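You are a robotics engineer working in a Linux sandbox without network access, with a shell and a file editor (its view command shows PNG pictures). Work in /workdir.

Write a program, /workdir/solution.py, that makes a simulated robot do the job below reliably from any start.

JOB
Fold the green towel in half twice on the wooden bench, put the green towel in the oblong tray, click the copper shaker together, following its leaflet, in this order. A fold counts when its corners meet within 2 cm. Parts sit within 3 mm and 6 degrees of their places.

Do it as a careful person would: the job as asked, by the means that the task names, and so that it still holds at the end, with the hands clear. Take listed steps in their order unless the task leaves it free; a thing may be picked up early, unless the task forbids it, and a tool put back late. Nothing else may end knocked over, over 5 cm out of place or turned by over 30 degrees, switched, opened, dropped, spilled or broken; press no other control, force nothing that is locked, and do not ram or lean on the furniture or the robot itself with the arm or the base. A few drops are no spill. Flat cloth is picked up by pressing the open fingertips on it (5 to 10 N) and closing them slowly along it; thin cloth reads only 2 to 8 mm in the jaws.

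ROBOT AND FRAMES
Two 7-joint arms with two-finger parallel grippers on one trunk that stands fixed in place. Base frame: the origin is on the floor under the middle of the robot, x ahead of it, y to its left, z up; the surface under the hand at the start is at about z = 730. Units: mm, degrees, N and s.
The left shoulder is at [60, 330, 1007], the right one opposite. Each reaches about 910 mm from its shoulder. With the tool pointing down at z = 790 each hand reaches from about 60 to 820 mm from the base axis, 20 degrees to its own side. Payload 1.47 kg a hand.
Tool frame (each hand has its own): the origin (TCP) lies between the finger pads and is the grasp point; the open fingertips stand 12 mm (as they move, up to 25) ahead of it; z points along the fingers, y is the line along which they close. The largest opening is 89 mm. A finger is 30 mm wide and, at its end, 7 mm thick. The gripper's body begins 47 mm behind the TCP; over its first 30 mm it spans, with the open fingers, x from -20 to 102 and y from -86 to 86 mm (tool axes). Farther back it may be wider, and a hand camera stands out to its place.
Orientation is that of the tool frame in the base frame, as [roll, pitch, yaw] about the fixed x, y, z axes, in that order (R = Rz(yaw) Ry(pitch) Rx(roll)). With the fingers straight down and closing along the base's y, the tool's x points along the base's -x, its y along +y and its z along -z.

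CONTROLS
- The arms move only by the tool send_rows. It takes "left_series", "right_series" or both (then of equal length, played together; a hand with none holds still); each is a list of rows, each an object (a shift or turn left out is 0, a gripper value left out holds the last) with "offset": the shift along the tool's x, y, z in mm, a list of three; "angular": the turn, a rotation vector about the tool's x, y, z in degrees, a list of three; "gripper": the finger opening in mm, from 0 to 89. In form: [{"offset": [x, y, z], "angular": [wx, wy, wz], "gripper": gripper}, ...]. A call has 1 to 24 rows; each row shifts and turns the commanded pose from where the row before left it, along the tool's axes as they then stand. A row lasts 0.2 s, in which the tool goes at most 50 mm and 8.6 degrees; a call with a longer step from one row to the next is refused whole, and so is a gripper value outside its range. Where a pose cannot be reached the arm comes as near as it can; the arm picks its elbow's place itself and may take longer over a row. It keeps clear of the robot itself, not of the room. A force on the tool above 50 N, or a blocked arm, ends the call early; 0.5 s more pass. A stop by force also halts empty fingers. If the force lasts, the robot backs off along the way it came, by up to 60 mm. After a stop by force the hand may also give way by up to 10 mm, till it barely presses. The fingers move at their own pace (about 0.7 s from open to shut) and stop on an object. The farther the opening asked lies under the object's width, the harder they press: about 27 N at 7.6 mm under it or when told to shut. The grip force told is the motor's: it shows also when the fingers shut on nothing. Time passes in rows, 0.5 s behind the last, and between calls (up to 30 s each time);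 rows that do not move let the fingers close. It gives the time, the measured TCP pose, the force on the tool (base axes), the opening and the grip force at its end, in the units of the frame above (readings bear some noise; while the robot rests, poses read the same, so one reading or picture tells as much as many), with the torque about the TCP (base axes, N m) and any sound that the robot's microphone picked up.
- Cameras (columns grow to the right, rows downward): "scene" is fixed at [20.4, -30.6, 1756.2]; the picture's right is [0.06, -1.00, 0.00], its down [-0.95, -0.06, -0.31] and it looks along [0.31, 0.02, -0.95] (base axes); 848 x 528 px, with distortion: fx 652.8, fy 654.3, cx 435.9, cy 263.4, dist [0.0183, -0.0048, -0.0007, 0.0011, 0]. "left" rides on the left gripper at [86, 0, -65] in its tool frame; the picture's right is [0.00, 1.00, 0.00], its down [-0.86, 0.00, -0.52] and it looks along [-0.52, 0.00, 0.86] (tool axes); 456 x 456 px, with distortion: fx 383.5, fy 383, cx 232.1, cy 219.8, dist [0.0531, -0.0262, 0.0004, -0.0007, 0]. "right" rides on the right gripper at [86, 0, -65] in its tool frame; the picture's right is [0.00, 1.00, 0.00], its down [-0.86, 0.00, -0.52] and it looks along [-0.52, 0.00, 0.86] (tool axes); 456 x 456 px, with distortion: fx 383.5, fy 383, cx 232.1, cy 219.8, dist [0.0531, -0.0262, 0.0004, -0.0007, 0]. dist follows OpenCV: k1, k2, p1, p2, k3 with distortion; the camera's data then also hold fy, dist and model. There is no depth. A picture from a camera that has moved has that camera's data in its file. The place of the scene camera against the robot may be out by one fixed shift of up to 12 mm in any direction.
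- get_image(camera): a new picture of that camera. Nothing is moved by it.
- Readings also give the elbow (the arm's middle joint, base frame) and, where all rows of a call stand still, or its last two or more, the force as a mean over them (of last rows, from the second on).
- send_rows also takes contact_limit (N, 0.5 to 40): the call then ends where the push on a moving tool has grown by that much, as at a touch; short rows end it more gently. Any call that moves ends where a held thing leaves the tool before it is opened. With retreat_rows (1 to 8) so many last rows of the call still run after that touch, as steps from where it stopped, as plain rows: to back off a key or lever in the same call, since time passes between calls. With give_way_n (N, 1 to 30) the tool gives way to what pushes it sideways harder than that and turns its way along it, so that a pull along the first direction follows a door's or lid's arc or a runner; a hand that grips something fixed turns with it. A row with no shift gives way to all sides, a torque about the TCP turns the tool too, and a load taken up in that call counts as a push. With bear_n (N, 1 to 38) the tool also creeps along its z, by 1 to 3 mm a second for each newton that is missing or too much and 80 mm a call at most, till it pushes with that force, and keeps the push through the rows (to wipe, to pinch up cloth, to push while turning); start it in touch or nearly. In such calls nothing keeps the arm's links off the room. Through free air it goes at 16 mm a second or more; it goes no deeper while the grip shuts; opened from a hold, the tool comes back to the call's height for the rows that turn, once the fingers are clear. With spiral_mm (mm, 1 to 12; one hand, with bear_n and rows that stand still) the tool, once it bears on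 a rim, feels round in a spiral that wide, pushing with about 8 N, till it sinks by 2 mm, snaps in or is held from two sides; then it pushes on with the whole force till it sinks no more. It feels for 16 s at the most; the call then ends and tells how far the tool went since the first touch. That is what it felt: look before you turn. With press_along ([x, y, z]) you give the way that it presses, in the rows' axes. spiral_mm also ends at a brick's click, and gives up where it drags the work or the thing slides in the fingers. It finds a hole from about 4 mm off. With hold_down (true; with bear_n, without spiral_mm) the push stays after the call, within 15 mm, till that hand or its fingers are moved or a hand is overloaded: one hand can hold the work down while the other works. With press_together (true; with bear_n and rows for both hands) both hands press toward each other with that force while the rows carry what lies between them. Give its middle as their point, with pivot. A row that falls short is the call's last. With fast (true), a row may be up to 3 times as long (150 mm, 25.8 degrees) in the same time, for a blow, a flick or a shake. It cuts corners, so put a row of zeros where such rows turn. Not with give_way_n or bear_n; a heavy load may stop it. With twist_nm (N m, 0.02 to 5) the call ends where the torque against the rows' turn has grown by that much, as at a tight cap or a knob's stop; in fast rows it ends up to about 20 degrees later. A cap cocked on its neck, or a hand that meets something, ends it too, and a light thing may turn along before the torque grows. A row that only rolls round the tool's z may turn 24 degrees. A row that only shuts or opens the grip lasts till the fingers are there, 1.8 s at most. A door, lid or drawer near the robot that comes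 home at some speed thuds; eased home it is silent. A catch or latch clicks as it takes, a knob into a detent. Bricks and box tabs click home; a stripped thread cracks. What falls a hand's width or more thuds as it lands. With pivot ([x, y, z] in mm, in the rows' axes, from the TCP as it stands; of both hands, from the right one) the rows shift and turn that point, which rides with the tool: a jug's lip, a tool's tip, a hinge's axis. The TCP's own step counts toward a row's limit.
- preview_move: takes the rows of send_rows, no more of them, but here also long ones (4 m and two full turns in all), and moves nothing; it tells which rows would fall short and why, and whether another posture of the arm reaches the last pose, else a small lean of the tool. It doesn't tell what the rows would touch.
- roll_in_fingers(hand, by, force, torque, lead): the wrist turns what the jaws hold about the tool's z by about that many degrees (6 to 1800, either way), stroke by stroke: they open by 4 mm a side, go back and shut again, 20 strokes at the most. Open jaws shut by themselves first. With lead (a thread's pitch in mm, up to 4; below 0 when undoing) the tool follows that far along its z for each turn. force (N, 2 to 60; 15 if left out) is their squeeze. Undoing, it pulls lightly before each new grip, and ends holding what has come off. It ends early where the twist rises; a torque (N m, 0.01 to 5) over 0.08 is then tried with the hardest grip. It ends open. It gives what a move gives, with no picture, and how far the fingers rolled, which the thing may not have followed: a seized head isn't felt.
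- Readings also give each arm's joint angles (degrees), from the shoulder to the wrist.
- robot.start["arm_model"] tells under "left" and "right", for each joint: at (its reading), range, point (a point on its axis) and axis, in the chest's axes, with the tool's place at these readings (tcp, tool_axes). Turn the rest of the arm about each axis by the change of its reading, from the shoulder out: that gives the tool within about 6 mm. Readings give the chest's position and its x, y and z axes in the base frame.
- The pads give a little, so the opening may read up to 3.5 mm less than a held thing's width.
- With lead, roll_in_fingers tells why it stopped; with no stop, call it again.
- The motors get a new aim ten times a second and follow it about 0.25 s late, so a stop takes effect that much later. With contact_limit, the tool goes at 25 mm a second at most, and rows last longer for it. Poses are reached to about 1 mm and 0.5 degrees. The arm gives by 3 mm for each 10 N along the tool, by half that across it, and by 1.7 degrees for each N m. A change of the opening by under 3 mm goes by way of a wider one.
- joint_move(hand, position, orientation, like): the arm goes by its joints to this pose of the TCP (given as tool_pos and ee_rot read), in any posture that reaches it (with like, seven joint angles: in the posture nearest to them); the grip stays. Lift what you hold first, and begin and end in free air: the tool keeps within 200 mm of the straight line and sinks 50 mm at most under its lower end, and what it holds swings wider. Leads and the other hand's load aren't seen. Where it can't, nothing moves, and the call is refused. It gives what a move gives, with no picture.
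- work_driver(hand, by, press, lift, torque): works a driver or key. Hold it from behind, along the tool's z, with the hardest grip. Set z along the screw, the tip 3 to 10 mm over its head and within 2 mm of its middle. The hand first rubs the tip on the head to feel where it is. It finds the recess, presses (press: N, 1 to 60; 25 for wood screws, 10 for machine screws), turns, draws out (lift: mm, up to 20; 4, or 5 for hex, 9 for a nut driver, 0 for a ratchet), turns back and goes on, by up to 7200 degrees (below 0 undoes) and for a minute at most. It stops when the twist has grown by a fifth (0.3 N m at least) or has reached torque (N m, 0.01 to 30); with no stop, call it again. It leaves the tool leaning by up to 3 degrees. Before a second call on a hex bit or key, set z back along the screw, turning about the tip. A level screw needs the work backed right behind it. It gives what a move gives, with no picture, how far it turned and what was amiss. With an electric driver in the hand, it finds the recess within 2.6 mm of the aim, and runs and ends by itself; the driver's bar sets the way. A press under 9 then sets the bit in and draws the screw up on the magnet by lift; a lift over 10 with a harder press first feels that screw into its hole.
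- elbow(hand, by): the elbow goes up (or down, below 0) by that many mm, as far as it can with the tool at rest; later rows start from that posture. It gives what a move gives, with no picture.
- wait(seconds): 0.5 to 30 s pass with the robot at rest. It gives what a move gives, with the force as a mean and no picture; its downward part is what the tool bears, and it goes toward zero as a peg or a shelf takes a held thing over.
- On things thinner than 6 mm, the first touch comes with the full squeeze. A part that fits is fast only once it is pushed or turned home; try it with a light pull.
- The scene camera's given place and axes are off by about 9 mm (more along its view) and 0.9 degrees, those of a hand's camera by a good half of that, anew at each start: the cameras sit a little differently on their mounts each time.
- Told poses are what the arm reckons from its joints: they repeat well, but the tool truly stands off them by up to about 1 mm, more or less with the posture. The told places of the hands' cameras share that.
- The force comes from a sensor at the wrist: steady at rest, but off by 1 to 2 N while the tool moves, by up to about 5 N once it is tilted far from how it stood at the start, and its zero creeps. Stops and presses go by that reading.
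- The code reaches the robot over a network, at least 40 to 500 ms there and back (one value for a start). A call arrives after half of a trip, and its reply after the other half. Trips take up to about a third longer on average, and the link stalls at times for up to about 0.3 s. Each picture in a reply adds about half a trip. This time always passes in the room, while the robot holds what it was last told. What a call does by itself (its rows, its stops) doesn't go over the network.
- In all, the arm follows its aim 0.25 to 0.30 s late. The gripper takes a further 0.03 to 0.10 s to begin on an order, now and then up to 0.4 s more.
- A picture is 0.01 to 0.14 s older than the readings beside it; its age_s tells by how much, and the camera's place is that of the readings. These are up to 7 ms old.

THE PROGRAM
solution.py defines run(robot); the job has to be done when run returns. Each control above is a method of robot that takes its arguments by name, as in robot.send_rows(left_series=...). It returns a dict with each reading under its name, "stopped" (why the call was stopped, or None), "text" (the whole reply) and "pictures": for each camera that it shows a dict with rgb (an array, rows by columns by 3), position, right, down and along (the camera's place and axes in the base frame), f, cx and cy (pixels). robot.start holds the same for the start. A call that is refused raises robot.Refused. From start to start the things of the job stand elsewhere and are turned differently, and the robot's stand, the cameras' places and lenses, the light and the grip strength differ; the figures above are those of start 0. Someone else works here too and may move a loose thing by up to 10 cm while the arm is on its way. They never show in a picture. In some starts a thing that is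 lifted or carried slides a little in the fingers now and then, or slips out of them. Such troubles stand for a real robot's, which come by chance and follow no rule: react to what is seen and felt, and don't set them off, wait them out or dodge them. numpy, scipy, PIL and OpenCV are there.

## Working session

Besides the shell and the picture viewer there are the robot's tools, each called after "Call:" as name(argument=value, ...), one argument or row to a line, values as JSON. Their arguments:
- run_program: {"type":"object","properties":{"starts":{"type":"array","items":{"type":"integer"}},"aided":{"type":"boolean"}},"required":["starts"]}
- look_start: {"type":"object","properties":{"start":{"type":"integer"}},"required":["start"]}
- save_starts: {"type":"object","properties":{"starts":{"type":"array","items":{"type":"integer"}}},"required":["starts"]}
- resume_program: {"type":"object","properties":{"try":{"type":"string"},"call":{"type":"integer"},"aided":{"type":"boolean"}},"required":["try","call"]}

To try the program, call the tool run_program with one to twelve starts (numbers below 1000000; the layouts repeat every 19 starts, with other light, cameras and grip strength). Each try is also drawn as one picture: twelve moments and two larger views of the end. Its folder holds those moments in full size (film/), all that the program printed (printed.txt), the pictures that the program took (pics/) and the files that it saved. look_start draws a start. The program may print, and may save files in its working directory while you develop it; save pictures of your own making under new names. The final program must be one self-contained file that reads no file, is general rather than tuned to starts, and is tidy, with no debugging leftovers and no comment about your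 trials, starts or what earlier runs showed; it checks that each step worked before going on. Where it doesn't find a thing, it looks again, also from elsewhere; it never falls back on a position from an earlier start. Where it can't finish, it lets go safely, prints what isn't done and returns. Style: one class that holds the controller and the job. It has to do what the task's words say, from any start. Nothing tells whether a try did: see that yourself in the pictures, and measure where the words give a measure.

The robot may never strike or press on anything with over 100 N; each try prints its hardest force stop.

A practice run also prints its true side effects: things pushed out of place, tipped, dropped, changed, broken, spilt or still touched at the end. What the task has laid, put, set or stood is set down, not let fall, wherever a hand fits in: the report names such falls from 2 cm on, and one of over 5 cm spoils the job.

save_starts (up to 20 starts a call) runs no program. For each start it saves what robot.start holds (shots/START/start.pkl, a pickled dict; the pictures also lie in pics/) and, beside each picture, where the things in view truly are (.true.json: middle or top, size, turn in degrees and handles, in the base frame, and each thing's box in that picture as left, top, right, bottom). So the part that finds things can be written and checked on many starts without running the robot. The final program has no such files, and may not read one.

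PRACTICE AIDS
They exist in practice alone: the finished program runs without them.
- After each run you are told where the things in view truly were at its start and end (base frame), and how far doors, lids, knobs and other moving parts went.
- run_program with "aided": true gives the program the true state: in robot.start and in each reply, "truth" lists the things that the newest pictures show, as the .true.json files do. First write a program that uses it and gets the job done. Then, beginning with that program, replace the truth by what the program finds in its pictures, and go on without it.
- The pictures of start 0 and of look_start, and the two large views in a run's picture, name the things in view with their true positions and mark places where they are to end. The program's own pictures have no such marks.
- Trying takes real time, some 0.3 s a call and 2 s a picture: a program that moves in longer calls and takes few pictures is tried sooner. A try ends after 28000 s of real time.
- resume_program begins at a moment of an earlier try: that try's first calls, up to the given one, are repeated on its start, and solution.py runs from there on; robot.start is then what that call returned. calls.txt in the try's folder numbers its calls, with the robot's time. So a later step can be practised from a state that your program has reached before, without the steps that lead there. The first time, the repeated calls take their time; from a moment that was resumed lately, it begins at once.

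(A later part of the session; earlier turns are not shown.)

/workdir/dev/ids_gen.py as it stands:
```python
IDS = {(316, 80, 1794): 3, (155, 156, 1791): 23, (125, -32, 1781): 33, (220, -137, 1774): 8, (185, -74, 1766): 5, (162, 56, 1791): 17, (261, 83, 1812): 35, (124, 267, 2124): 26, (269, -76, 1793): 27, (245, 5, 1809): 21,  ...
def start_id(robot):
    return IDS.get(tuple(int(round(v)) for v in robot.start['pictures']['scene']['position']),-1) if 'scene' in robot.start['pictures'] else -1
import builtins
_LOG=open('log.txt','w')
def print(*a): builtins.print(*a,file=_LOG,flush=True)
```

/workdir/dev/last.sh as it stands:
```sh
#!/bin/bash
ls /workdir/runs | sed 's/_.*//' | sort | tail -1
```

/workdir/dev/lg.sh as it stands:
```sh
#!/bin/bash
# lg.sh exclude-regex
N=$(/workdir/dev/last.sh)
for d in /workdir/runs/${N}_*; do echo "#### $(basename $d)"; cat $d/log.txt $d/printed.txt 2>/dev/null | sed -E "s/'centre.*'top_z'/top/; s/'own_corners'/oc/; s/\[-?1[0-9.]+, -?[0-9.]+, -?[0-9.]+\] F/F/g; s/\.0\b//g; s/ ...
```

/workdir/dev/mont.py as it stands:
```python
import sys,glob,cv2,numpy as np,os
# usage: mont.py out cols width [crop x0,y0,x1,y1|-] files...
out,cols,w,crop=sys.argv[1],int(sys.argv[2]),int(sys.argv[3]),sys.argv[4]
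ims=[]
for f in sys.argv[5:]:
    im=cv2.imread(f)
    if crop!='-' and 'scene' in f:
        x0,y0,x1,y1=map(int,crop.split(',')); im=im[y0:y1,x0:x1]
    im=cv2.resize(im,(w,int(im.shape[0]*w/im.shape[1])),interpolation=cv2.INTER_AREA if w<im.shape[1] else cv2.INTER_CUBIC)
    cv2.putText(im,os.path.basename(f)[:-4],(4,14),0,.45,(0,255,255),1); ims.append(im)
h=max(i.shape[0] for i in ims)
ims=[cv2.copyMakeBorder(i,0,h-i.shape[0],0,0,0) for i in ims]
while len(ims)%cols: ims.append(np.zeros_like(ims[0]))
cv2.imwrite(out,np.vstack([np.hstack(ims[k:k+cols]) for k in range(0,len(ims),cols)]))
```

View /workdir/my/a.png

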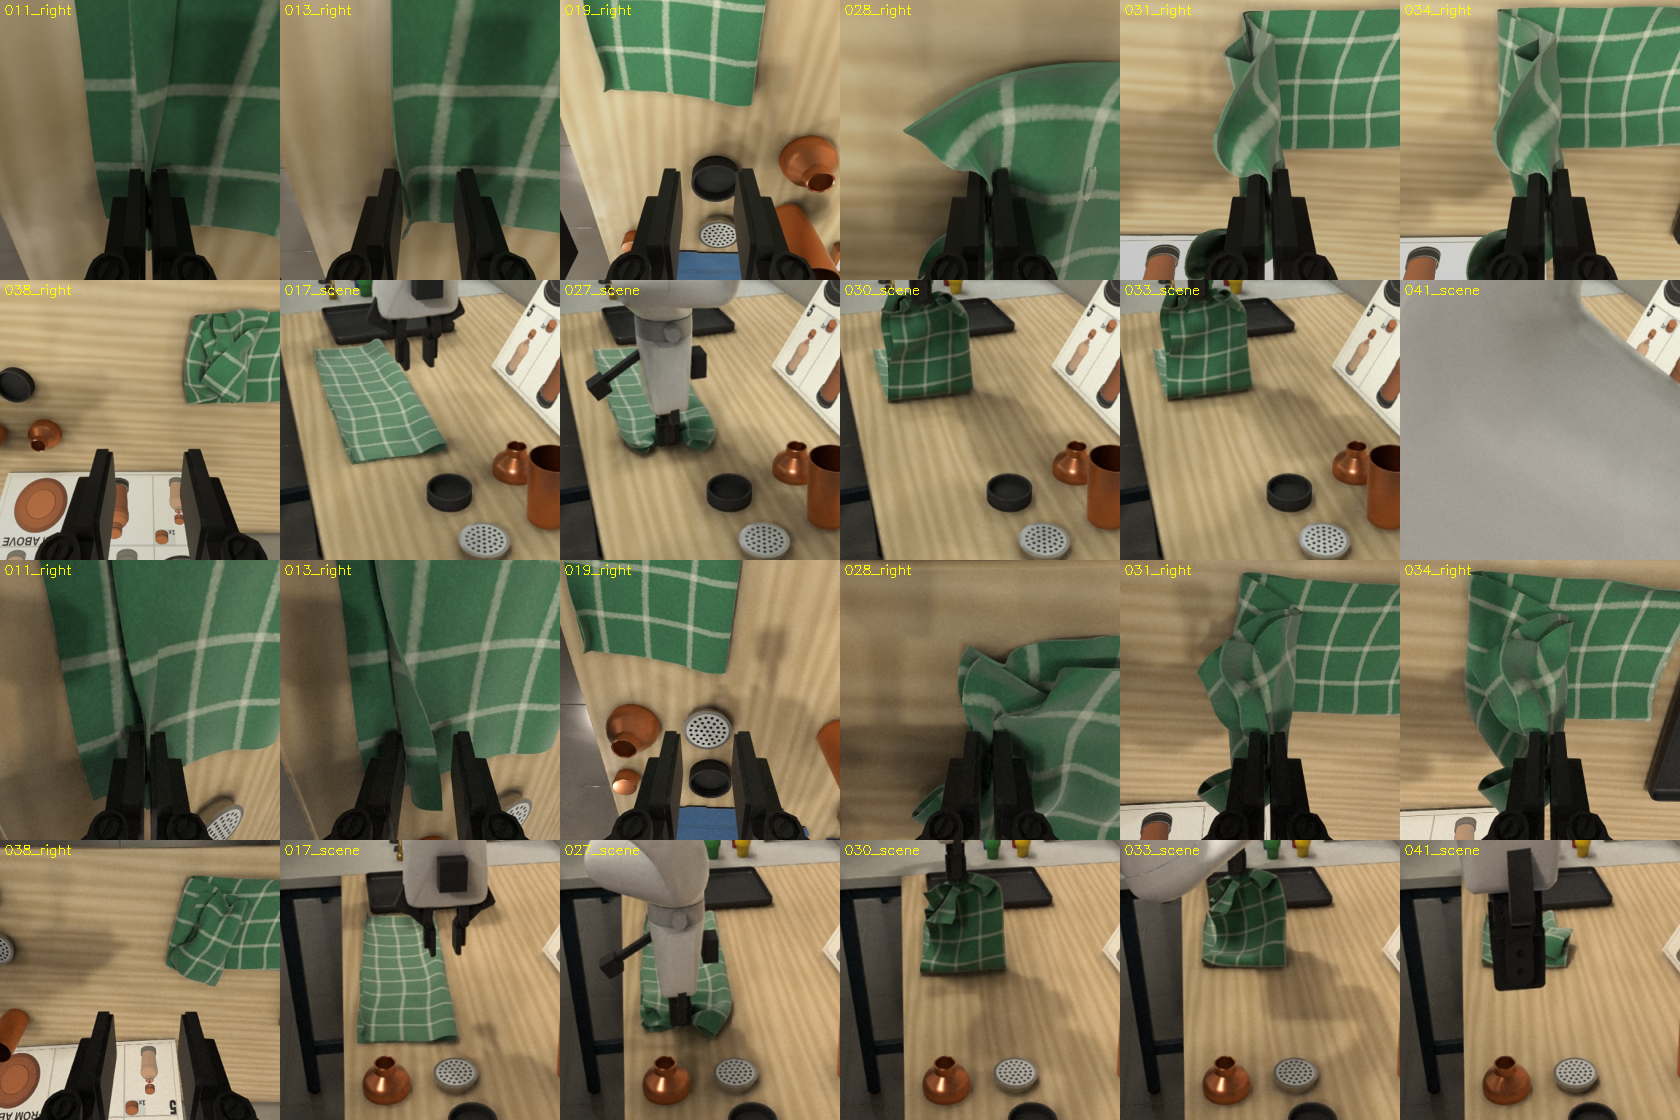

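```bash
cd /workdir/dev
cat > core0.py <<'EOF'
import cv2
import numpy as np
from scipy.optimize import least_squares
from scipy.spatial.transform import Rotation

HANDS = ("left", "right")
BENCH_Z = 730.0
UP = np.array([0.0, 0.0, 1.0])

def wrap(angle):
    return (angle + 180.0) % 360.0 - 180.0

def bearing(v):
    return float(np.degrees(np.arctan2(v[1], v[0])))

def direction(angle):
    return np.array([np.cos(np.radians(angle)), np.sin(np.radians(angle))])

def unit(v):
    return np.asarray(v, float) / np.linalg.norm(v)

def pose(xy, z, heading, tilt=(0.0, 0.0)):
    return np.array([xy[0], xy[1], z, heading, tilt[0], tilt[1]], float)

def lean(toward, angle):
    d = direction(toward)
    return np.array([d[1], -d[0]]) * angle

def axes(p):
    upright = Rotation.from_euler("xz", [180.0, p[3]], degrees=True)
    return (Rotation.from_rotvec([p[4], p[5], 0.0], degrees=True) * upright).as_matrix()

class Core:
    def __init__(self, robot):
        self.robot = robot
        self.state = robot.start
        self.shoulder = {"left": np.array([60., 330.]), "right": np.array([60., -330.])}

    def call(self, control, **arguments):
        reply = getattr(self.robot, control)(**arguments)
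        if "left_tool_pos" in reply:
            self.state = reply
        return reply

    def azimuth(self, hand, xy):
        return bearing(np.asarray(xy[:2]) - self.shoulder[hand])

    def unwound(self, hand, p):
        p = np.array(p, float)
        out = self.azimuth(hand, p)
        p[3] = out + wrap(p[3] - out)
        return p

    def where(self, hand):
        turn = Rotation.from_euler("xyz", self.state[hand + "_ee_rot"], degrees=True)
        tilt = Rotation.align_vectors([turn.as_matrix()[:, 2]], [-UP])[0]
        x, y, z = self.state[hand + "_tool_pos"]
        heading = bearing((tilt.inv() * turn).as_matrix()[:, 0])
        return self.unwound(hand, pose((x, y), z, heading, tilt.as_rotvec(degrees=True)))

    def move(self, paths, step=45.0, turn=8.0, **options):
        """paths: hand -> list of (pose, opening)"""
        at = {hand: self.where(hand) for hand in paths}
        rows = {hand: [] for hand in paths}
        for points in zip(*paths.values()):
            goal = {hand: self.unwound(hand, p) for hand, (p, _) in zip(paths, points)}
            count = max(1, *(int(np.ceil(max(np.linalg.norm((goal[h] - at[h])[:3]) / step,
                                             np.linalg.norm((goal[h] - at[h])[3:]) * 1.15 / turn))) for h in paths))
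            for hand, (_, opening) in zip(paths, points):
                way = np.linspace(at[hand], goal[hand], count + 1)
                for a, b in zip(way, way[1:]):
                    frame = axes(a)
                    row = {"offset": (frame.T @ (b - a)[:3]).tolist(),
                           "angular": Rotation.from_matrix(frame.T @ axes(b)).as_rotvec(degrees=True).tolist()}
                    if opening is not None:
                        row["gripper"] = float(opening)
                    rows[hand].append(row)
            at = goal
        for first in range(0, len(rows[hand]), 24):
            reply = self.call("send_rows", **{h + "_series": r[first:first + 24] for h, r in rows.items()}, **options)
            if reply["stopped"] or "out of reach" in reply["text"]:
                return False
        return True

    def swing(self, hand, p):
        p = self.unwound(hand, p)
        out = self.azimuth(hand, p)
        sign = 1.0 if hand == "right" else -1.0
        like = [sign * out, 0.0, 0.0, 90.0, 0.0, 90.0, -sign * (p[3] - out)]
        self.call("joint_move", hand=hand, position=p[:3].tolist(), like=like,
                  orientation=Rotation.from_matrix(axes(p)).as_euler("xyz", degrees=True).tolist())

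    def view_pose(self, target, height, heading, slant=0.0):
        """camera `height` above the target, its axis `slant` degrees off the vertical"""
        p = pose((0, 0), 0, heading, lean(heading, 31.2 - slant))
        frame = axes(p)
        along = frame @ [-0.518, 0.0, 0.855]
        p[:3] = np.array([target[0], target[1], BENCH_Z]) + along * height / along[2] - frame @ [86.0, 0.0, -65.0]
        return p
EOF
cat > devmix.py <<'EOF'
import time, pickle
class DevMix:
    truth=None; t0=time.time(); npic=0; tag=''; quiet=False; ncall=0
    def note(self,reply):
        if self.truth is None:
            self.truth={}
            for t in self.robot.start.get('truth') or []: self.truth[t['name']]=t
        for t in reply.get('truth') or []: self.truth[t['name']]=t
    def call(self,control,**a):
        try: reply=super().call(control,**a)
        except self.robot.Refused as e:
            print('REFUSED',control,str(e)[:300]); raise
        self.note(reply); self.ncall+=1
        if control=='get_image':
            cam=a['camera']; p=dict(reply['pictures'][cam]); self.npic+=1
            name=f'p{self.npic:03d}_{cam}'
            cv2.imwrite(name+'.png',p.pop('rgb')[...,::-1])
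            pickle.dump(dict(cam=p,state={k:v for k,v in self.state.items() if k not in('pictures','truth','arm_model')},truth=dict(self.truth),tag=self.tag),open(name+'.pkl','wb'))
            print(f'#{self.ncall} PIC',name,self.tag)
        elif control!='preview_move':
            hs=[h for h in HANDS if h+'_series' in a or a.get('hand')==h]
            L=reply; I=lambda v:[int(round(x)) for x in v]
            print(f"#{self.ncall} [{self.tag}] {'' if control=='send_rows' else control} t={L['time_s']}",' | '.join(f"{h[0]} {np.round(self.where(h)[:3],1).tolist()} {I(self.where(h)[3:])} F{L[h+'_force']} w{L[h+'_grip_width']} g{L[h+'_grasp_force']} J{I(L[h+'_joint angles'])}" for h in hs))
            ex=[l for l in L['text'].split('\n') if not l.startswith(("left_","right_","chest","time_s","left joints","right joints"))]
            if ex: print('    !!',' / '.join(ex)[:500])
        return reply
    def true_towel(self,tag='',cam='scene'):
        if cam: self.call('get_image',camera=cam)
        t=self.truth['green towel']
        print('  towel',tag,{k:v for k,v in t.items() if k not in('name','box')})
        return np.array(t['own_corners'],float)
EOF
cat > e4.py <<'EOF'
class X(DevMix,Core): pass
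def run(robot):
    s=X(robot); s.note({})
    T=np.array(s.truth['green towel']['centre'][:2])
    park={'left':pose((300,470),1050,0),'right':pose((300,-470),1050,0)}
    for h in HANDS:
        s.tag='park'
        w=s.where(h)
        s.move({h:[(pose((w[0],w[1]),1060,w[3]),89)]})
        try: s.swing(h,park[h])
        except robot.Refused: pass
    s.call('get_image',camera='scene')
    for h in HANDS:
        out=s.azimuth(h,T); s.tag='cal'
        for dh,H,sl in ((-130,380,0),(-60,330,25),(0,480,-10),(60,330,25),(130,380,0)):
            s.move({h:[(s.view_pose(T,H,out+dh,sl),None)]})
            s.call('get_image',camera=h)
        s.tag='survey'
        if h=='left':
            s.move({h:[(s.view_pose(T+[0,330],450,90,0),None)]}); s.call('get_image',camera=h)
        else:
            s.move({h:[(s.view_pose(T+[0,-330],520,90,0),None)]}); s.call('get_image',camera=h)
            s.move({h:[(s.view_pose(T+[0,-330],450,-90,20),None)]}); s.call('get_image',camera=h)
            for n in ('shaker boot','shaker tin','strainer','shaker dome','shaker cap'):
                s.tag=n
                s.move({h:[(s.view_pose(s.truth[n]['centre'],260,-90,0),None)]}); s.call('get_image',camera=h)
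        s.move({h:[(park[h],None)]})
EOF
cat core0.py ids_gen.py devmix.py e4.py > ../solution.py
```

```text
(no output)
```

Call:
run_program(
  starts=[0,12,10,11],
  aided=true,
)

```text
start 0: the program ran to its end; ended at 83 s after 45 calls; force stops 0; side effects: none; picture: runs/006_start0/film.png
truly, at the start (base frame, mm): green towel middle [405.0, 29.0, 731.0], its own corners [[563.0, 244.0, 731.0], [262.0, 247.0, 731.0], [254.0, -176.0, 731.0], [554.0, -179.0, 732.0]], 100% lying open; wooden bench top [499.0, -251.0, 730.0], turned 90.0 degrees; tray top [375.0, 375.0, 734.0], turned -90.0 degrees; shaker boot middle [414.0, -257.0, 739.0], turned 8.0 degrees; shaker tin middle [443.0, -345.0, 774.0], turned -84.0 degrees; strainer middle [294.0, -267.0, 737.0], turned 77.0 degrees; shaker dome middle [514.0, -225.0, 751.0], turned 74.0 degrees; shaker cap middle [264.0, -369.0, 739.0], turned -141.0 degrees; brandy middle [562.0, -430.0, 739.0], turned -90.0 degrees; blue box left front ear middle [494.0, -504.0, 731.0], turned to -0.0 degrees (shut 90.0, open 0.0); blue box inner wall middle [378.0, -451.0, 731.0], turned to 0.0 degrees (shut 90.0, open 0.0); curacao middle [562.0, -535.0, 739.0], turned -90.0 degrees; blue box wall top middle [378.0, -478.0, 731.0], turned to -0.0 degrees (shut 90.0, open 0.0); blue box front wall middle [378.0, -505.0, 731.0], turned to -0.0 degrees (shut 90.0, open 0.0); blue box left side middle [494.0, -616.0, 731.0], turned to 0.0 degrees (shut 90.0, open 0.0); shaker leaflet middle [702.0, -170.0, 863.0], turned -90.0 degrees
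truly, at the end (base frame, mm): green towel middle [405.0, 29.0, 731.0], its own corners [[563.0, 244.0, 731.0], [262.0, 247.0, 731.0], [254.0, -176.0, 731.0], [554.0, -179.0, 732.0]], 100% lying open; wooden bench top [499.0, -251.0, 730.0], turned 90.0 degrees; tray top [375.0, 375.0, 734.0], turned -90.0 degrees; shaker boot middle [414.0, -257.0, 739.0], turned 8.0 degrees; shaker tin middle [443.0, -345.0, 774.0], turned -84.0 degrees; strainer middle [294.0, -267.0, 737.0], turned 77.0 degrees; shaker dome middle [514.0, -225.0, 751.0], turned 74.0 degrees; shaker cap middle [264.0, -369.0, 739.0], turned -141.0 degrees; ring handle middle [355.0, 580.0, 760.0], turned 90.0 degrees; blue box right front ear middle [263.0, -504.0, 731.0], turned to -0.0 degrees (shut 90.0, open 0.0); blue box wall top middle [378.0, -478.0, 731.0], turned to -0.0 degrees (shut 90.0, open 0.0); blue box inner wall middle [378.0, -451.0, 731.0], turned to 0.0 degrees (shut 90.0, open 0.0); blue box front wall middle [378.0, -505.0, 731.0], turned to -0.0 degrees (shut 90.0, open 0.0); oblong tray middle [375.0, 375.0, 740.0], turned -90.0 degrees; green shot cup middle [440.0, 580.0, 758.0], turned 90.0 degrees; blue box right side middle [263.0, -616.0, 731.0], turned to 0.0 degrees (shut 90.0, open 0.0)
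truly, parts that move: blue box left front ear turns from 90 (shut) to 0 (open) degrees: -0 at the start, -0 to -0 on the way, -0 at the end; blue box inner wall turns from 90 (shut) to 0 (open) degrees: 0 at the start, 0 to 0 on the way, 0 at the end; blue box wall top turns from 90 (shut) to 0 (open) degrees: -0 at the start, -0 to -0 on the way, -0 at the end; blue box front wall turns from 90 (shut) to 0 (open) degrees: -0 at the start, -0 to -0 on the way, -0 at the end; blue box left side turns from 90 (shut) to 0 (open) degrees: 0 at the start, 0 to 0 on the way, 0 at the end; blue box right front ear turns from 90 (shut) to 0 (open) degrees: -0 at the start, -0 to -0 on the way, -0 at the end; blue box right side turns from 90 (shut) to 0 (open) degrees: 0 at the start, 0 to 0 on the way, 0 at the end

start 12: the program ran to its end; ended at 85 s after 44 calls; force stops 0; side effects: none; picture: runs/006_start12/film.png
truly, at the start (base frame, mm): green towel middle [628.0, -33.0, 731.0], its own corners [[782.0, 183.0, 731.0], [483.0, 182.0, 731.0], [481.0, -240.0, 731.0], [780.0, -237.0, 737.0]], 100% lying open; wooden bench top [699.0, -301.0, 730.0], turned 90.0 degrees; shaker boot middle [593.0, -330.0, 739.0], turned -48.0 degrees; shaker tin middle [471.0, -272.0, 774.0], turned -22.0 degrees; strainer middle [492.0, -374.0, 737.0], turned 16.0 degrees; shaker dome middle [708.0, -354.0, 751.0], turned 151.0 degrees; shaker cap middle [629.0, -421.0, 739.0], turned -102.0 degrees; blue box right front ear middle [463.0, -554.0, 731.0], turned to -0.0 degrees (shut 90.0, open 0.0); blue box inner wall middle [578.0, -501.0, 731.0], turned to 0.0 degrees (shut 90.0, open 0.0); blue box wall top middle [578.0, -528.0, 731.0], turned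 to -0.0 degrees (shut 90.0, open 0.0); blue box front wall middle [578.0, -555.0, 731.0], turned to -0.0 degrees (shut 90.0, open 0.0); oblong tray middle [627.0, 312.0, 740.0], turned -92.0 degrees
truly, at the end (base frame, mm): green towel middle [628.0, -33.0, 731.0], its own corners [[782.0, 183.0, 731.0], [483.0, 182.0, 731.0], [481.0, -240.0, 731.0], [780.0, -237.0, 737.0]], 100% lying open; wooden bench top [699.0, -301.0, 730.0], turned 90.0 degrees; tray top [627.0, 312.0, 734.0], turned -92.0 degrees; shaker boot middle [593.0, -330.0, 739.0], turned -48.0 degrees; shaker tin middle [471.0, -272.0, 774.0], turned -22.0 degrees; strainer middle [492.0, -374.0, 737.0], turned 16.0 degrees; shaker dome middle [708.0, -354.0, 751.0], turned 151.0 degrees; shaker cap middle [629.0, -421.0, 739.0], turned -102.0 degrees; blue box right front ear middle [463.0, -554.0, 731.0], turned to -0.0 degrees (shut 90.0, open 0.0); ring handle middle [555.0, 530.0, 760.0], turned 90.0 degrees; blue box right side middle [463.0, -666.0, 731.0], turned to 0.0 degrees (shut 90.0, open 0.0); blue box inner wall middle [578.0, -501.0, 731.0], turned to 0.0 degrees (shut 90.0, open 0.0); blue box wall top middle [578.0, -528.0, 731.0], turned to -0.0 degrees (shut 90.0, open 0.0); cover ring middle [555.0, 605.0, 736.0], turned 90.0 degrees; blue box front wall middle [578.0, -555.0, 731.0], turned to -0.0 degrees (shut 90.0, open 0.0)
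truly, parts that move: blue box right front ear turns from 90 (shut) to 0 (open) degrees: -0 at the start, -0 to -0 on the way, -0 at the end; blue box inner wall turns from 90 (shut) to 0 (open) degrees: 0 at the start, 0 to 0 on the way, 0 at the end; blue box wall top turns from 90 (shut) to 0 (open) degrees: -0 at the start, -0 to -0 on the way, -0 at the end; blue box front wall turns from 90 (shut) to 0 (open) degrees: -0 at the start, -0 to -0 on the way, -0 at the end; blue box right side turns from 90 (shut) to 0 (open) degrees: 0 at the start, 0 to 0 on the way, 0 at the end; blue box left front ear turns from 90 (shut) to 0 (open) degrees: -0 at the start, -0 to -0 on the way, -0 at the end

start 10: the program ran to its end; ended at 79 s after 44 calls; force stops 0; side effects: none; picture: runs/006_start10/film.png
truly, at the start (base frame, mm): green towel middle [451.0, 96.0, 731.0], its own corners [[603.0, 313.0, 731.0], [307.0, 310.0, 734.0], [302.0, -111.0, 731.0], [602.0, -110.0, 732.0]], 100% lying open; wooden bench top [549.0, -201.0, 730.0], turned 90.0 degrees; tray top [432.0, 408.0, 734.0], turned -91.0 degrees; shaker boot middle [479.0, -192.0, 739.0], turned -111.0 degrees; shaker tin middle [436.0, -315.0, 774.0], turned -77.0 degrees; strainer middle [346.0, -190.0, 737.0], turned 67.0 degrees; shaker dome middle [568.0, -259.0, 751.0], turned -180.0 degrees; shaker cap middle [281.0, -282.0, 739.0], turned -101.0 degrees; blue box inner wall middle [428.0, -401.0, 731.0], turned to 0.0 degrees (shut 90.0, open 0.0); blue box wall top middle [428.0, -428.0, 731.0], turned to -0.0 degrees (shut 90.0, open 0.0); blue box front wall middle [428.0, -455.0, 731.0], turned to -0.0 degrees (shut 90.0, open 0.0); blue box right front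 ear middle [313.0, -454.0, 731.0], turned to -0.0 degrees (shut 90.0, open 0.0); shaker leaflet middle [752.0, -120.0, 863.0], turned -90.0 degrees; brandy middle [612.0, -380.0, 739.0], turned -90.0 degrees; blue box left front ear middle [544.0, -454.0, 731.0], turned to -0.0 degrees (shut 90.0, open 0.0); oblong tray middle [432.0, 408.0, 740.0], turned -91.0 degrees
truly, at the end (base frame, mm): green towel middle [451.0, 96.0, 731.0], its own corners [[603.0, 313.0, 731.0], [307.0, 310.0, 734.0], [302.0, -111.0, 731.0], [602.0, -110.0, 732.0]], 100% lying open; wooden bench top [549.0, -201.0, 730.0], turned 90.0 degrees; tray top [432.0, 408.0, 734.0], turned -91.0 degrees; shaker boot middle [479.0, -192.0, 739.0], turned -111.0 degrees; shaker tin middle [436.0, -315.0, 774.0], turned -77.0 degrees; strainer middle [346.0, -190.0, 737.0], turned 67.0 degrees; shaker dome middle [568.0, -259.0, 751.0], turned -180.0 degrees; shaker cap middle [281.0, -282.0, 739.0], turned -101.0 degrees; blue box right front ear middle [313.0, -454.0, 731.0], turned to -0.0 degrees (shut 90.0, open 0.0); blue box right side middle [313.0, -566.0, 731.0], turned to 0.0 degrees (shut 90.0, open 0.0); blue box front wall middle [428.0, -455.0, 731.0], turned to -0.0 degrees (shut 90.0, open 0.0); blue box wall top middle [428.0, -428.0, 731.0], turned to -0.0 degrees (shut 90.0, open 0.0); oblong tray middle [432.0, 408.0, 740.0], turned -91.0 degrees; blue box inner wall middle [428.0, -401.0, 731.0], turned to 0.0 degrees (shut 90.0, open 0.0); ring handle middle [405.0, 630.0, 760.0], turned 90.0 degrees; blue box middle [428.0, -566.0, 731.0], turned -180.0 degrees
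truly, parts that move: blue box inner wall turns from 90 (shut) to 0 (open) degrees: 0 at the start, 0 to 0 on the way, 0 at the end; blue box wall top turns from 90 (shut) to 0 (open) degrees: -0 at the start, -0 to -0 on the way, -0 at the end; blue box front wall turns from 90 (shut) to 0 (open) degrees: -0 at the start, -0 to -0 on the way, -0 at the end; blue box right front ear turns from 90 (shut) to 0 (open) degrees: -0 at the start, -0 to -0 on the way, -0 at the end; blue box left front ear turns from 90 (shut) to 0 (open) degrees: -0 at the start, -0 to -0 on the way, -0 at the end; blue box right side turns from 90 (shut) to 0 (open) degrees: 0 at the start, 0 to 0 on the way, 0 at the end; blue box right back ear turns from 90 (shut) to 0 (open) degrees: 0 at the start, 0 to 0 on the way, 0 at the end; blue box back wall turns from 90 (shut) to 0 (open) degrees: -0 at the start, -0 to -0 on the way, -0 at the end

start 11: the program ran to its end; ended at 78 s after 44 calls; force stops 0; side effects: none; picture: runs/006_start11/film.png
truly, at the start (base frame, mm): green towel middle [455.0, 79.0, 731.0], its own corners [[613.0, 294.0, 731.0], [312.0, 297.0, 731.0], [304.0, -126.0, 731.0], [604.0, -129.0, 732.0]], 100% lying open; wooden bench top [549.0, -201.0, 730.0], turned 90.0 degrees; tray top [468.0, 415.0, 734.0], turned -89.0 degrees; shaker boot middle [399.0, -235.0, 739.0], turned 20.0 degrees; shaker tin middle [576.0, -190.0, 774.0], turned -179.0 degrees; strainer middle [301.0, -185.0, 737.0], turned -153.0 degrees; shaker dome middle [519.0, -306.0, 751.0], turned 52.0 degrees; shaker cap middle [339.0, -308.0, 739.0], turned 168.0 degrees; shaker leaflet middle [750.0, -113.0, 863.0], turned -90.0 degrees; blue box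 inner wall middle [428.0, -401.0, 731.0], turned to 0.0 degrees (shut 90.0, open 0.0); blue box wall top middle [428.0, -428.0, 731.0], turned to -0.0 degrees (shut 90.0, open 0.0); blue box front wall middle [428.0, -455.0, 731.0], turned to -0.0 degrees (shut 90.0, open 0.0); blue box right front ear middle [313.0, -454.0, 731.0], turned to -0.0 degrees (shut 90.0, open 0.0); brandy middle [612.0, -380.0, 739.0], turned -90.0 degrees; blue box left front ear middle [544.0, -454.0, 731.0], turned to -0.0 degrees (shut 90.0, open 0.0); oblong tray middle [468.0, 415.0, 740.0], turned -89.0 degrees
truly, at the end (base frame, mm): green towel middle [455.0, 79.0, 731.0], its own corners [[613.0, 294.0, 731.0], [312.0, 297.0, 731.0], [304.0, -126.0, 731.0], [604.0, -129.0, 732.0]], 100% lying open; wooden bench top [549.0, -201.0, 730.0], turned 90.0 degrees; tray top [468.0, 415.0, 734.0], turned -89.0 degrees; shaker boot middle [399.0, -235.0, 739.0], turned 20.0 degrees; shaker tin middle [576.0, -190.0, 774.0], turned -179.0 degrees; strainer middle [301.0, -185.0, 737.0], turned -153.0 degrees; shaker dome middle [519.0, -306.0, 751.0], turned 52.0 degrees; shaker cap middle [339.0, -308.0, 739.0], turned 168.0 degrees; blue box right front ear middle [313.0, -454.0, 731.0], turned to -0.0 degrees (shut 90.0, open 0.0); blue box right side middle [313.0, -566.0, 731.0], turned to 0.0 degrees (shut 90.0, open 0.0); blue box front wall middle [428.0, -455.0, 731.0], turned to -0.0 degrees (shut 90.0, open 0.0); blue box wall top middle [428.0, -428.0, 731.0], turned to -0.0 degrees (shut 90.0, open 0.0); blue box inner wall middle [428.0, -401.0, 731.0], turned to 0.0 degrees (shut 90.0, open 0.0); ring handle middle [405.0, 630.0, 760.0], turned 90.0 degrees; blue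 box middle [428.0, -566.0, 731.0], turned -180.0 degrees; oblong tray middle [468.0, 415.0, 740.0], turned -89.0 degrees
truly, parts that move: blue box inner wall turns from 90 (shut) to 0 (open) degrees: 0 at the start, 0 to 0 on the way, 0 at the end; blue box wall top turns from 90 (shut) to 0 (open) degrees: -0 at the start, -0 to -0 on the way, -0 at the end; blue box front wall turns from 90 (shut) to 0 (open) degrees: -0 at the start, -0 to -0 on the way, -0 at the end; blue box right front ear turns from 90 (shut) to 0 (open) degrees: -0 at the start, -0 to -0 on the way, -0 at the end; blue box left front ear turns from 90 (shut) to 0 (open) degrees: -0 at the start, -0 to -0 on the way, -0 at the end; blue box right side turns from 90 (shut) to 0 (open) degrees: 0 at the start, 0 to 0 on the way, 0 at the end; blue box right back ear turns from 90 (shut) to 0 (open) degrees: 0 at the start, 0 to 0 on the way, 0 at the end; blue box back wall turns from 90 (shut) to 0 (open) degrees: -0 at the start, -0 to -0 on the way, -0 at the end
```

```bash
cd /workdir; dev/lg.sh PIC | sed -E 's/ F\[.* J/ J/' | head -75
```

```text
#### 006_start0
#1 [park]  t=1.1 l [509.3,98.7,1059.7] J[12,5,16,96,-2,79,-152]
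#2 [park] joint_move t=4.8 l [299.9,470.2,1049.9] [0,0,0] J[6,-45,-24,137,-17,86,-11]
#3 [park]  t=6 r [488.8,-399.3,1059.7] J[91,-54,-64,107,-48,100,-150]
#4 [park] joint_move t=9.9 r [299.7,-469.9,1050] [0,0,0] J[10,-46,-27,137,-19,87,-8]
#6 [cal]  t=15.8 l [440.1,53.5,1011.8] J[46,20,-25,85,24,103,-143]
#7 [cal]  t=17 l [444.9,35.1,1009.9] J[45,24,-23,80,25,104,-149]
#9 [cal]  t=20.3 l [390.7,-45.4,986.5] J[67,2,-20,112,6,62,-58]
#11 [cal]  t=23.6 l [325.5,99.2,1104.1] [-41,-27,-31] J[50,-58,-7,155,-11,41,8]
#13 [cal]  t=27 l [475.7,53.5,986] J[37,2,-2,112,-6,62,57]
#15 [cal]  t=30.3 l [404.4,-10,1009.6] [89,31,0] J[54,22,1,81,-19,102,144]
#17 [survey]  t=33.8 l [405.5,318.6,1079.2] [90,31,0] J[41,-21,-15,121,-33,94,119]
#19 [survey]  t=38.5 l [299.9,469.6,1050.4] [0,0,0] J[49,-70,-41,133,-40,106,19]
#20 [cal]  t=42.1 r [400.2,69,1011.4] [-84,-31,-3] J[35,37,40,65,-37,113,152]
#22 [cal]  t=45.4 r [479,10.4,987.1] J[-12,18,60,102,-23,67,69]
#24 [cal]  t=48.8 r [330.9,-47.3,1103.8] [46,30,-28] J[13,-52,25,148,38,44,-28]
#26 [cal]  t=52.2 r [384.4,102.6,987.2] J[12,13,43,103,-4,64,-50]
#28 [cal]  t=55.7 r [444.4,26.2,1010.3] J[2,41,52,68,-6,103,-125]
#30 [survey]  t=59.6 r [405.8,-340.6,1151.2] [90,31,0] J[-50,-20,21,108,35,106,-116]
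#32 [survey]  t=65.5 r [405.3,-387.3,1105.2] [-70,-7,0] J[-85,-52,48,117,31,96,26]
#33 [survey]  t=66.9 r [405.4,-393.7,1098.7] [-90,-11,0] J[-89,-59,49,118,34,96,42]
#35 [shaker boot]  t=69.5 r [413.2,-215.8,890.3] [-90,-31,0] J[-68,-90,78,128,52,90,70]
#37 [shaker tin]  t=71.2 r [443.5,-306.5,890.3] [-90,-31,0] J[-78,-88,78,132,55,81,59]
#39 [strainer]  t=73.7 r [293.6,-227.5,888.7] [-90,-31,0] J[-36,-71,73,150,35,80,89]
#41 [shaker dome]  t=76 r [514.7,-185.3,889.4] [-90,-31,0] J[-85,-63,94,108,34,75,87]
#43 [shaker cap]  t=78.5 r [262.9,-328,889.3] [-90,-31,0] J[-30,-78,64,166,31,76,78]
#45 [shaker cap]  t=82.4 r [300.5,-469.9,1050.6] [0,0,0] J[-31,-40,1,137,0,82,-31]
#### 006_start10
#1 [park]  t=0.9 l [458.4,62.3,1060.5] J[29,0,5,102,0,78,-146]
#2 [park] joint_move t=4.5 l [299.9,469.9,1050.2] [0,0,0] J[6,-45,-24,137,-17,86,-10]
#3 [park]  t=5.5 r [378.4,-266.8,1060.5] J[72,-46,-41,128,-28,90,-139]
#4 [park] joint_move t=9 r [300.1,-469.9,1050.1] [0,0,0] J[6,-45,-24,137,-17,86,-11]
#6 [cal]  t=14.9 l [488.6,110.1,1011.8] J[40,24,-30,81,27,105,-151]
#8 [cal]  t=18.2 l [450.5,20.4,985.9] [-91,-6,0] J[64,2,-28,113,7,62,-58]
#10 [cal]  t=21.6 l [359.4,150.8,1103.9] [-30,-21,-36] J[44,-59,-10,155,-17,43,13]
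#12 [cal]  t=24.9 l [517.5,131.9,985.9] [29,3,-5] J[34,2,-8,112,-6,62,57]
#14 [cal]  t=28.2 l [457,56.6,1010.5] [99,31,5] J[49,22,-6,82,-17,101,143]
#16 [survey]  t=31 l [452,386.4,1079.7] [90,31,1] J[36,-16,-23,118,-36,88,109]
#18 [survey]  t=34.9 l [300.2,469.9,1049.8] [0,0,0] J[44,-66,-40,134,-38,102,15]
#19 [cal]  t=38.7 r [440.2,110.5,1010.1] [-79,-30,-4] J[52,59,30,23,-46,125,135]
    !! right hand out of reach,approached as far as the arm can: row 14 (row 14: the arm is stretched; short by 25 mm and 4 degrees)
#21 [cal]  t=42.2 r [525.3,80.1,986.7] J[6,38,56,77,-38,79,74]
#23 [cal]  t=45.7 r [378.6,18,1104.8] [47,31,-28] J[-76,44,135,136,-55,45,39]
#25 [cal]  t=49.1 r [427.3,167.6,985.5] J[7,48,72,77,-41,81,-32]
#27 [cal]  t=52.2 r [476.9,109.2,1003.6] J[28,65,68,21,-38,119,-104]
    !! right hand out of reach,approached as far as the arm can: row 9 (row 9: the arm is stretched; short by 4 mm and 3 degrees)
#29 [survey]  t=56 r [448.6,-273.2,1149.7] [90,31,0] J[-97,53,124,109,-16,86,-58]
#31 [survey]  t=61.9 r [451.3,-320.2,1104.5] [-70,-7,0] J[-136,19,149,110,-16,88,85]
#32 [survey]  t=63.3 r [451.4,-326.2,1099.4] [-90,-11,0] J[-138,18,151,111,-20,88,106]
#34 [shaker boot]  t=65.9 r [480.3,-153.3,889.5] [-90,-32,0] J[-118,-18,150,112,-19,71,131]
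#36 [shaker tin]  t=67.6 r [434,-274.6,888.6] [-90,-31,0] J[-115,3,139,135,-33,65,133]
#38 [strainer]  t=69.5 r [347.2,-149.6,890.7] [-90,-31,0] J[-100,2,146,133,-23,74,148]
#40 [shaker dome]  t=71.9 r [568.1,-221.1,889] [-91,-31,0] J[-125,-28,143,102,-14,67,117]
#42 [shaker cap]  t=74.5 r [280.9,-243,890.2] [-90,-31,0] J[-108,27,152,153,-33,79,154]
#44 [shaker cap]  t=78.5 r [300.1,-470.9,1049.4] [0,0,0] J[-111,86,140,130,-48,123,34]
#### 006_start11
#1 [park]  t=1.1 l [458.6,61.7,1059.1] J[26,0,8,102,0,78,-146]
#2 [park] joint_move t=4.6 l [299.5,470.2,1050.4] [0,0,0] J[6,-45,-25,137,-17,86,-10]
#3 [park]  t=5.6 r [402.5,-228.1,1059.8] J[77,-37,-44,123,-25,86,-139]
#4 [park] joint_move t=9 r [300.1,-470.2,1049.5] [0,0,0] J[6,-45,-24,137,-17,86,-11]
#6 [cal]  t=14.8 l [493.9,90.8,1011.1] J[38,27,-26,77,27,106,-150]
#8 [cal]  t=18.1 l [451.6,3.6,986.4] [-92,-6,0] J[64,5,-27,110,8,63,-58]
#10 [cal]  t=21.3 l [365.5,136,1104] [-33,-22,-35] J[45,-55,-10,154,-17,41,12]
#12 [cal]  t=24.5 l [522.4,113.2,987] [27,3,-5] J[36,4,-9,109,-5,63,56]
#14 [cal]  t=27.7 l [459.8,40.1,1010] [98,31,4] J[55,25,-13,79,-15,101,140]
#16 [survey]  t=30.4 l [455.5,369,1078] [90,31,0] J[39,-16,-23,117,-35,88,111]
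#18 [survey]  t=34.2 l [300.1,469.6,1050.1] [0,1,0] J[46,-68,-41,134,-39,104,17]
#19 [cal]  t=38.1 r [446.1,103.2,1011.4] [-82,-30,-3] J[52,60,29,21,-45,126,136]
    !! right hand out of reach,approached as far as the arm can: row 14 (row 14: the arm is stretched; short by 17 mm and 2 degrees)
#21 [cal]  t=41.3 r [528,61.6,986.7] J[7,32,48,81,-31,75,72]
#23 [cal]  t=44.5 r [381.5,0.6,1104.3] [46,30,-29] J[6,-38,34,139,40,37,-29]
#25 [cal]  t=47.7 r [434.4,152.4,987] J[15,33,49,82,-20,72,-42]
#27 [cal]  t=50.9 r [485.6,86.2,1004.9] J[27,62,50,22,-20,119,-114]
    !! right hand out of reach,approached as far as the arm can: row 10 (row 10: the arm is stretched; short by 5 mm and 3 degrees)
#29 [survey]  t=54.7 r [455.1,-290.9,1149.7] [90,32,0] J[-40,-14,22,105,35,98,-107]
```

```bash
cd /workdir; python3 dev/mont.py my/a.png 6 290 - $(ls runs/006_start0/p0*.png | tail -n +2 | sed -n '1,3p;6p;12,19p') $(ls runs/006_start11/p0*.png | tail -n +2 | sed -n '1,3p;6p;12,19p')
```

```text
(no output)
```

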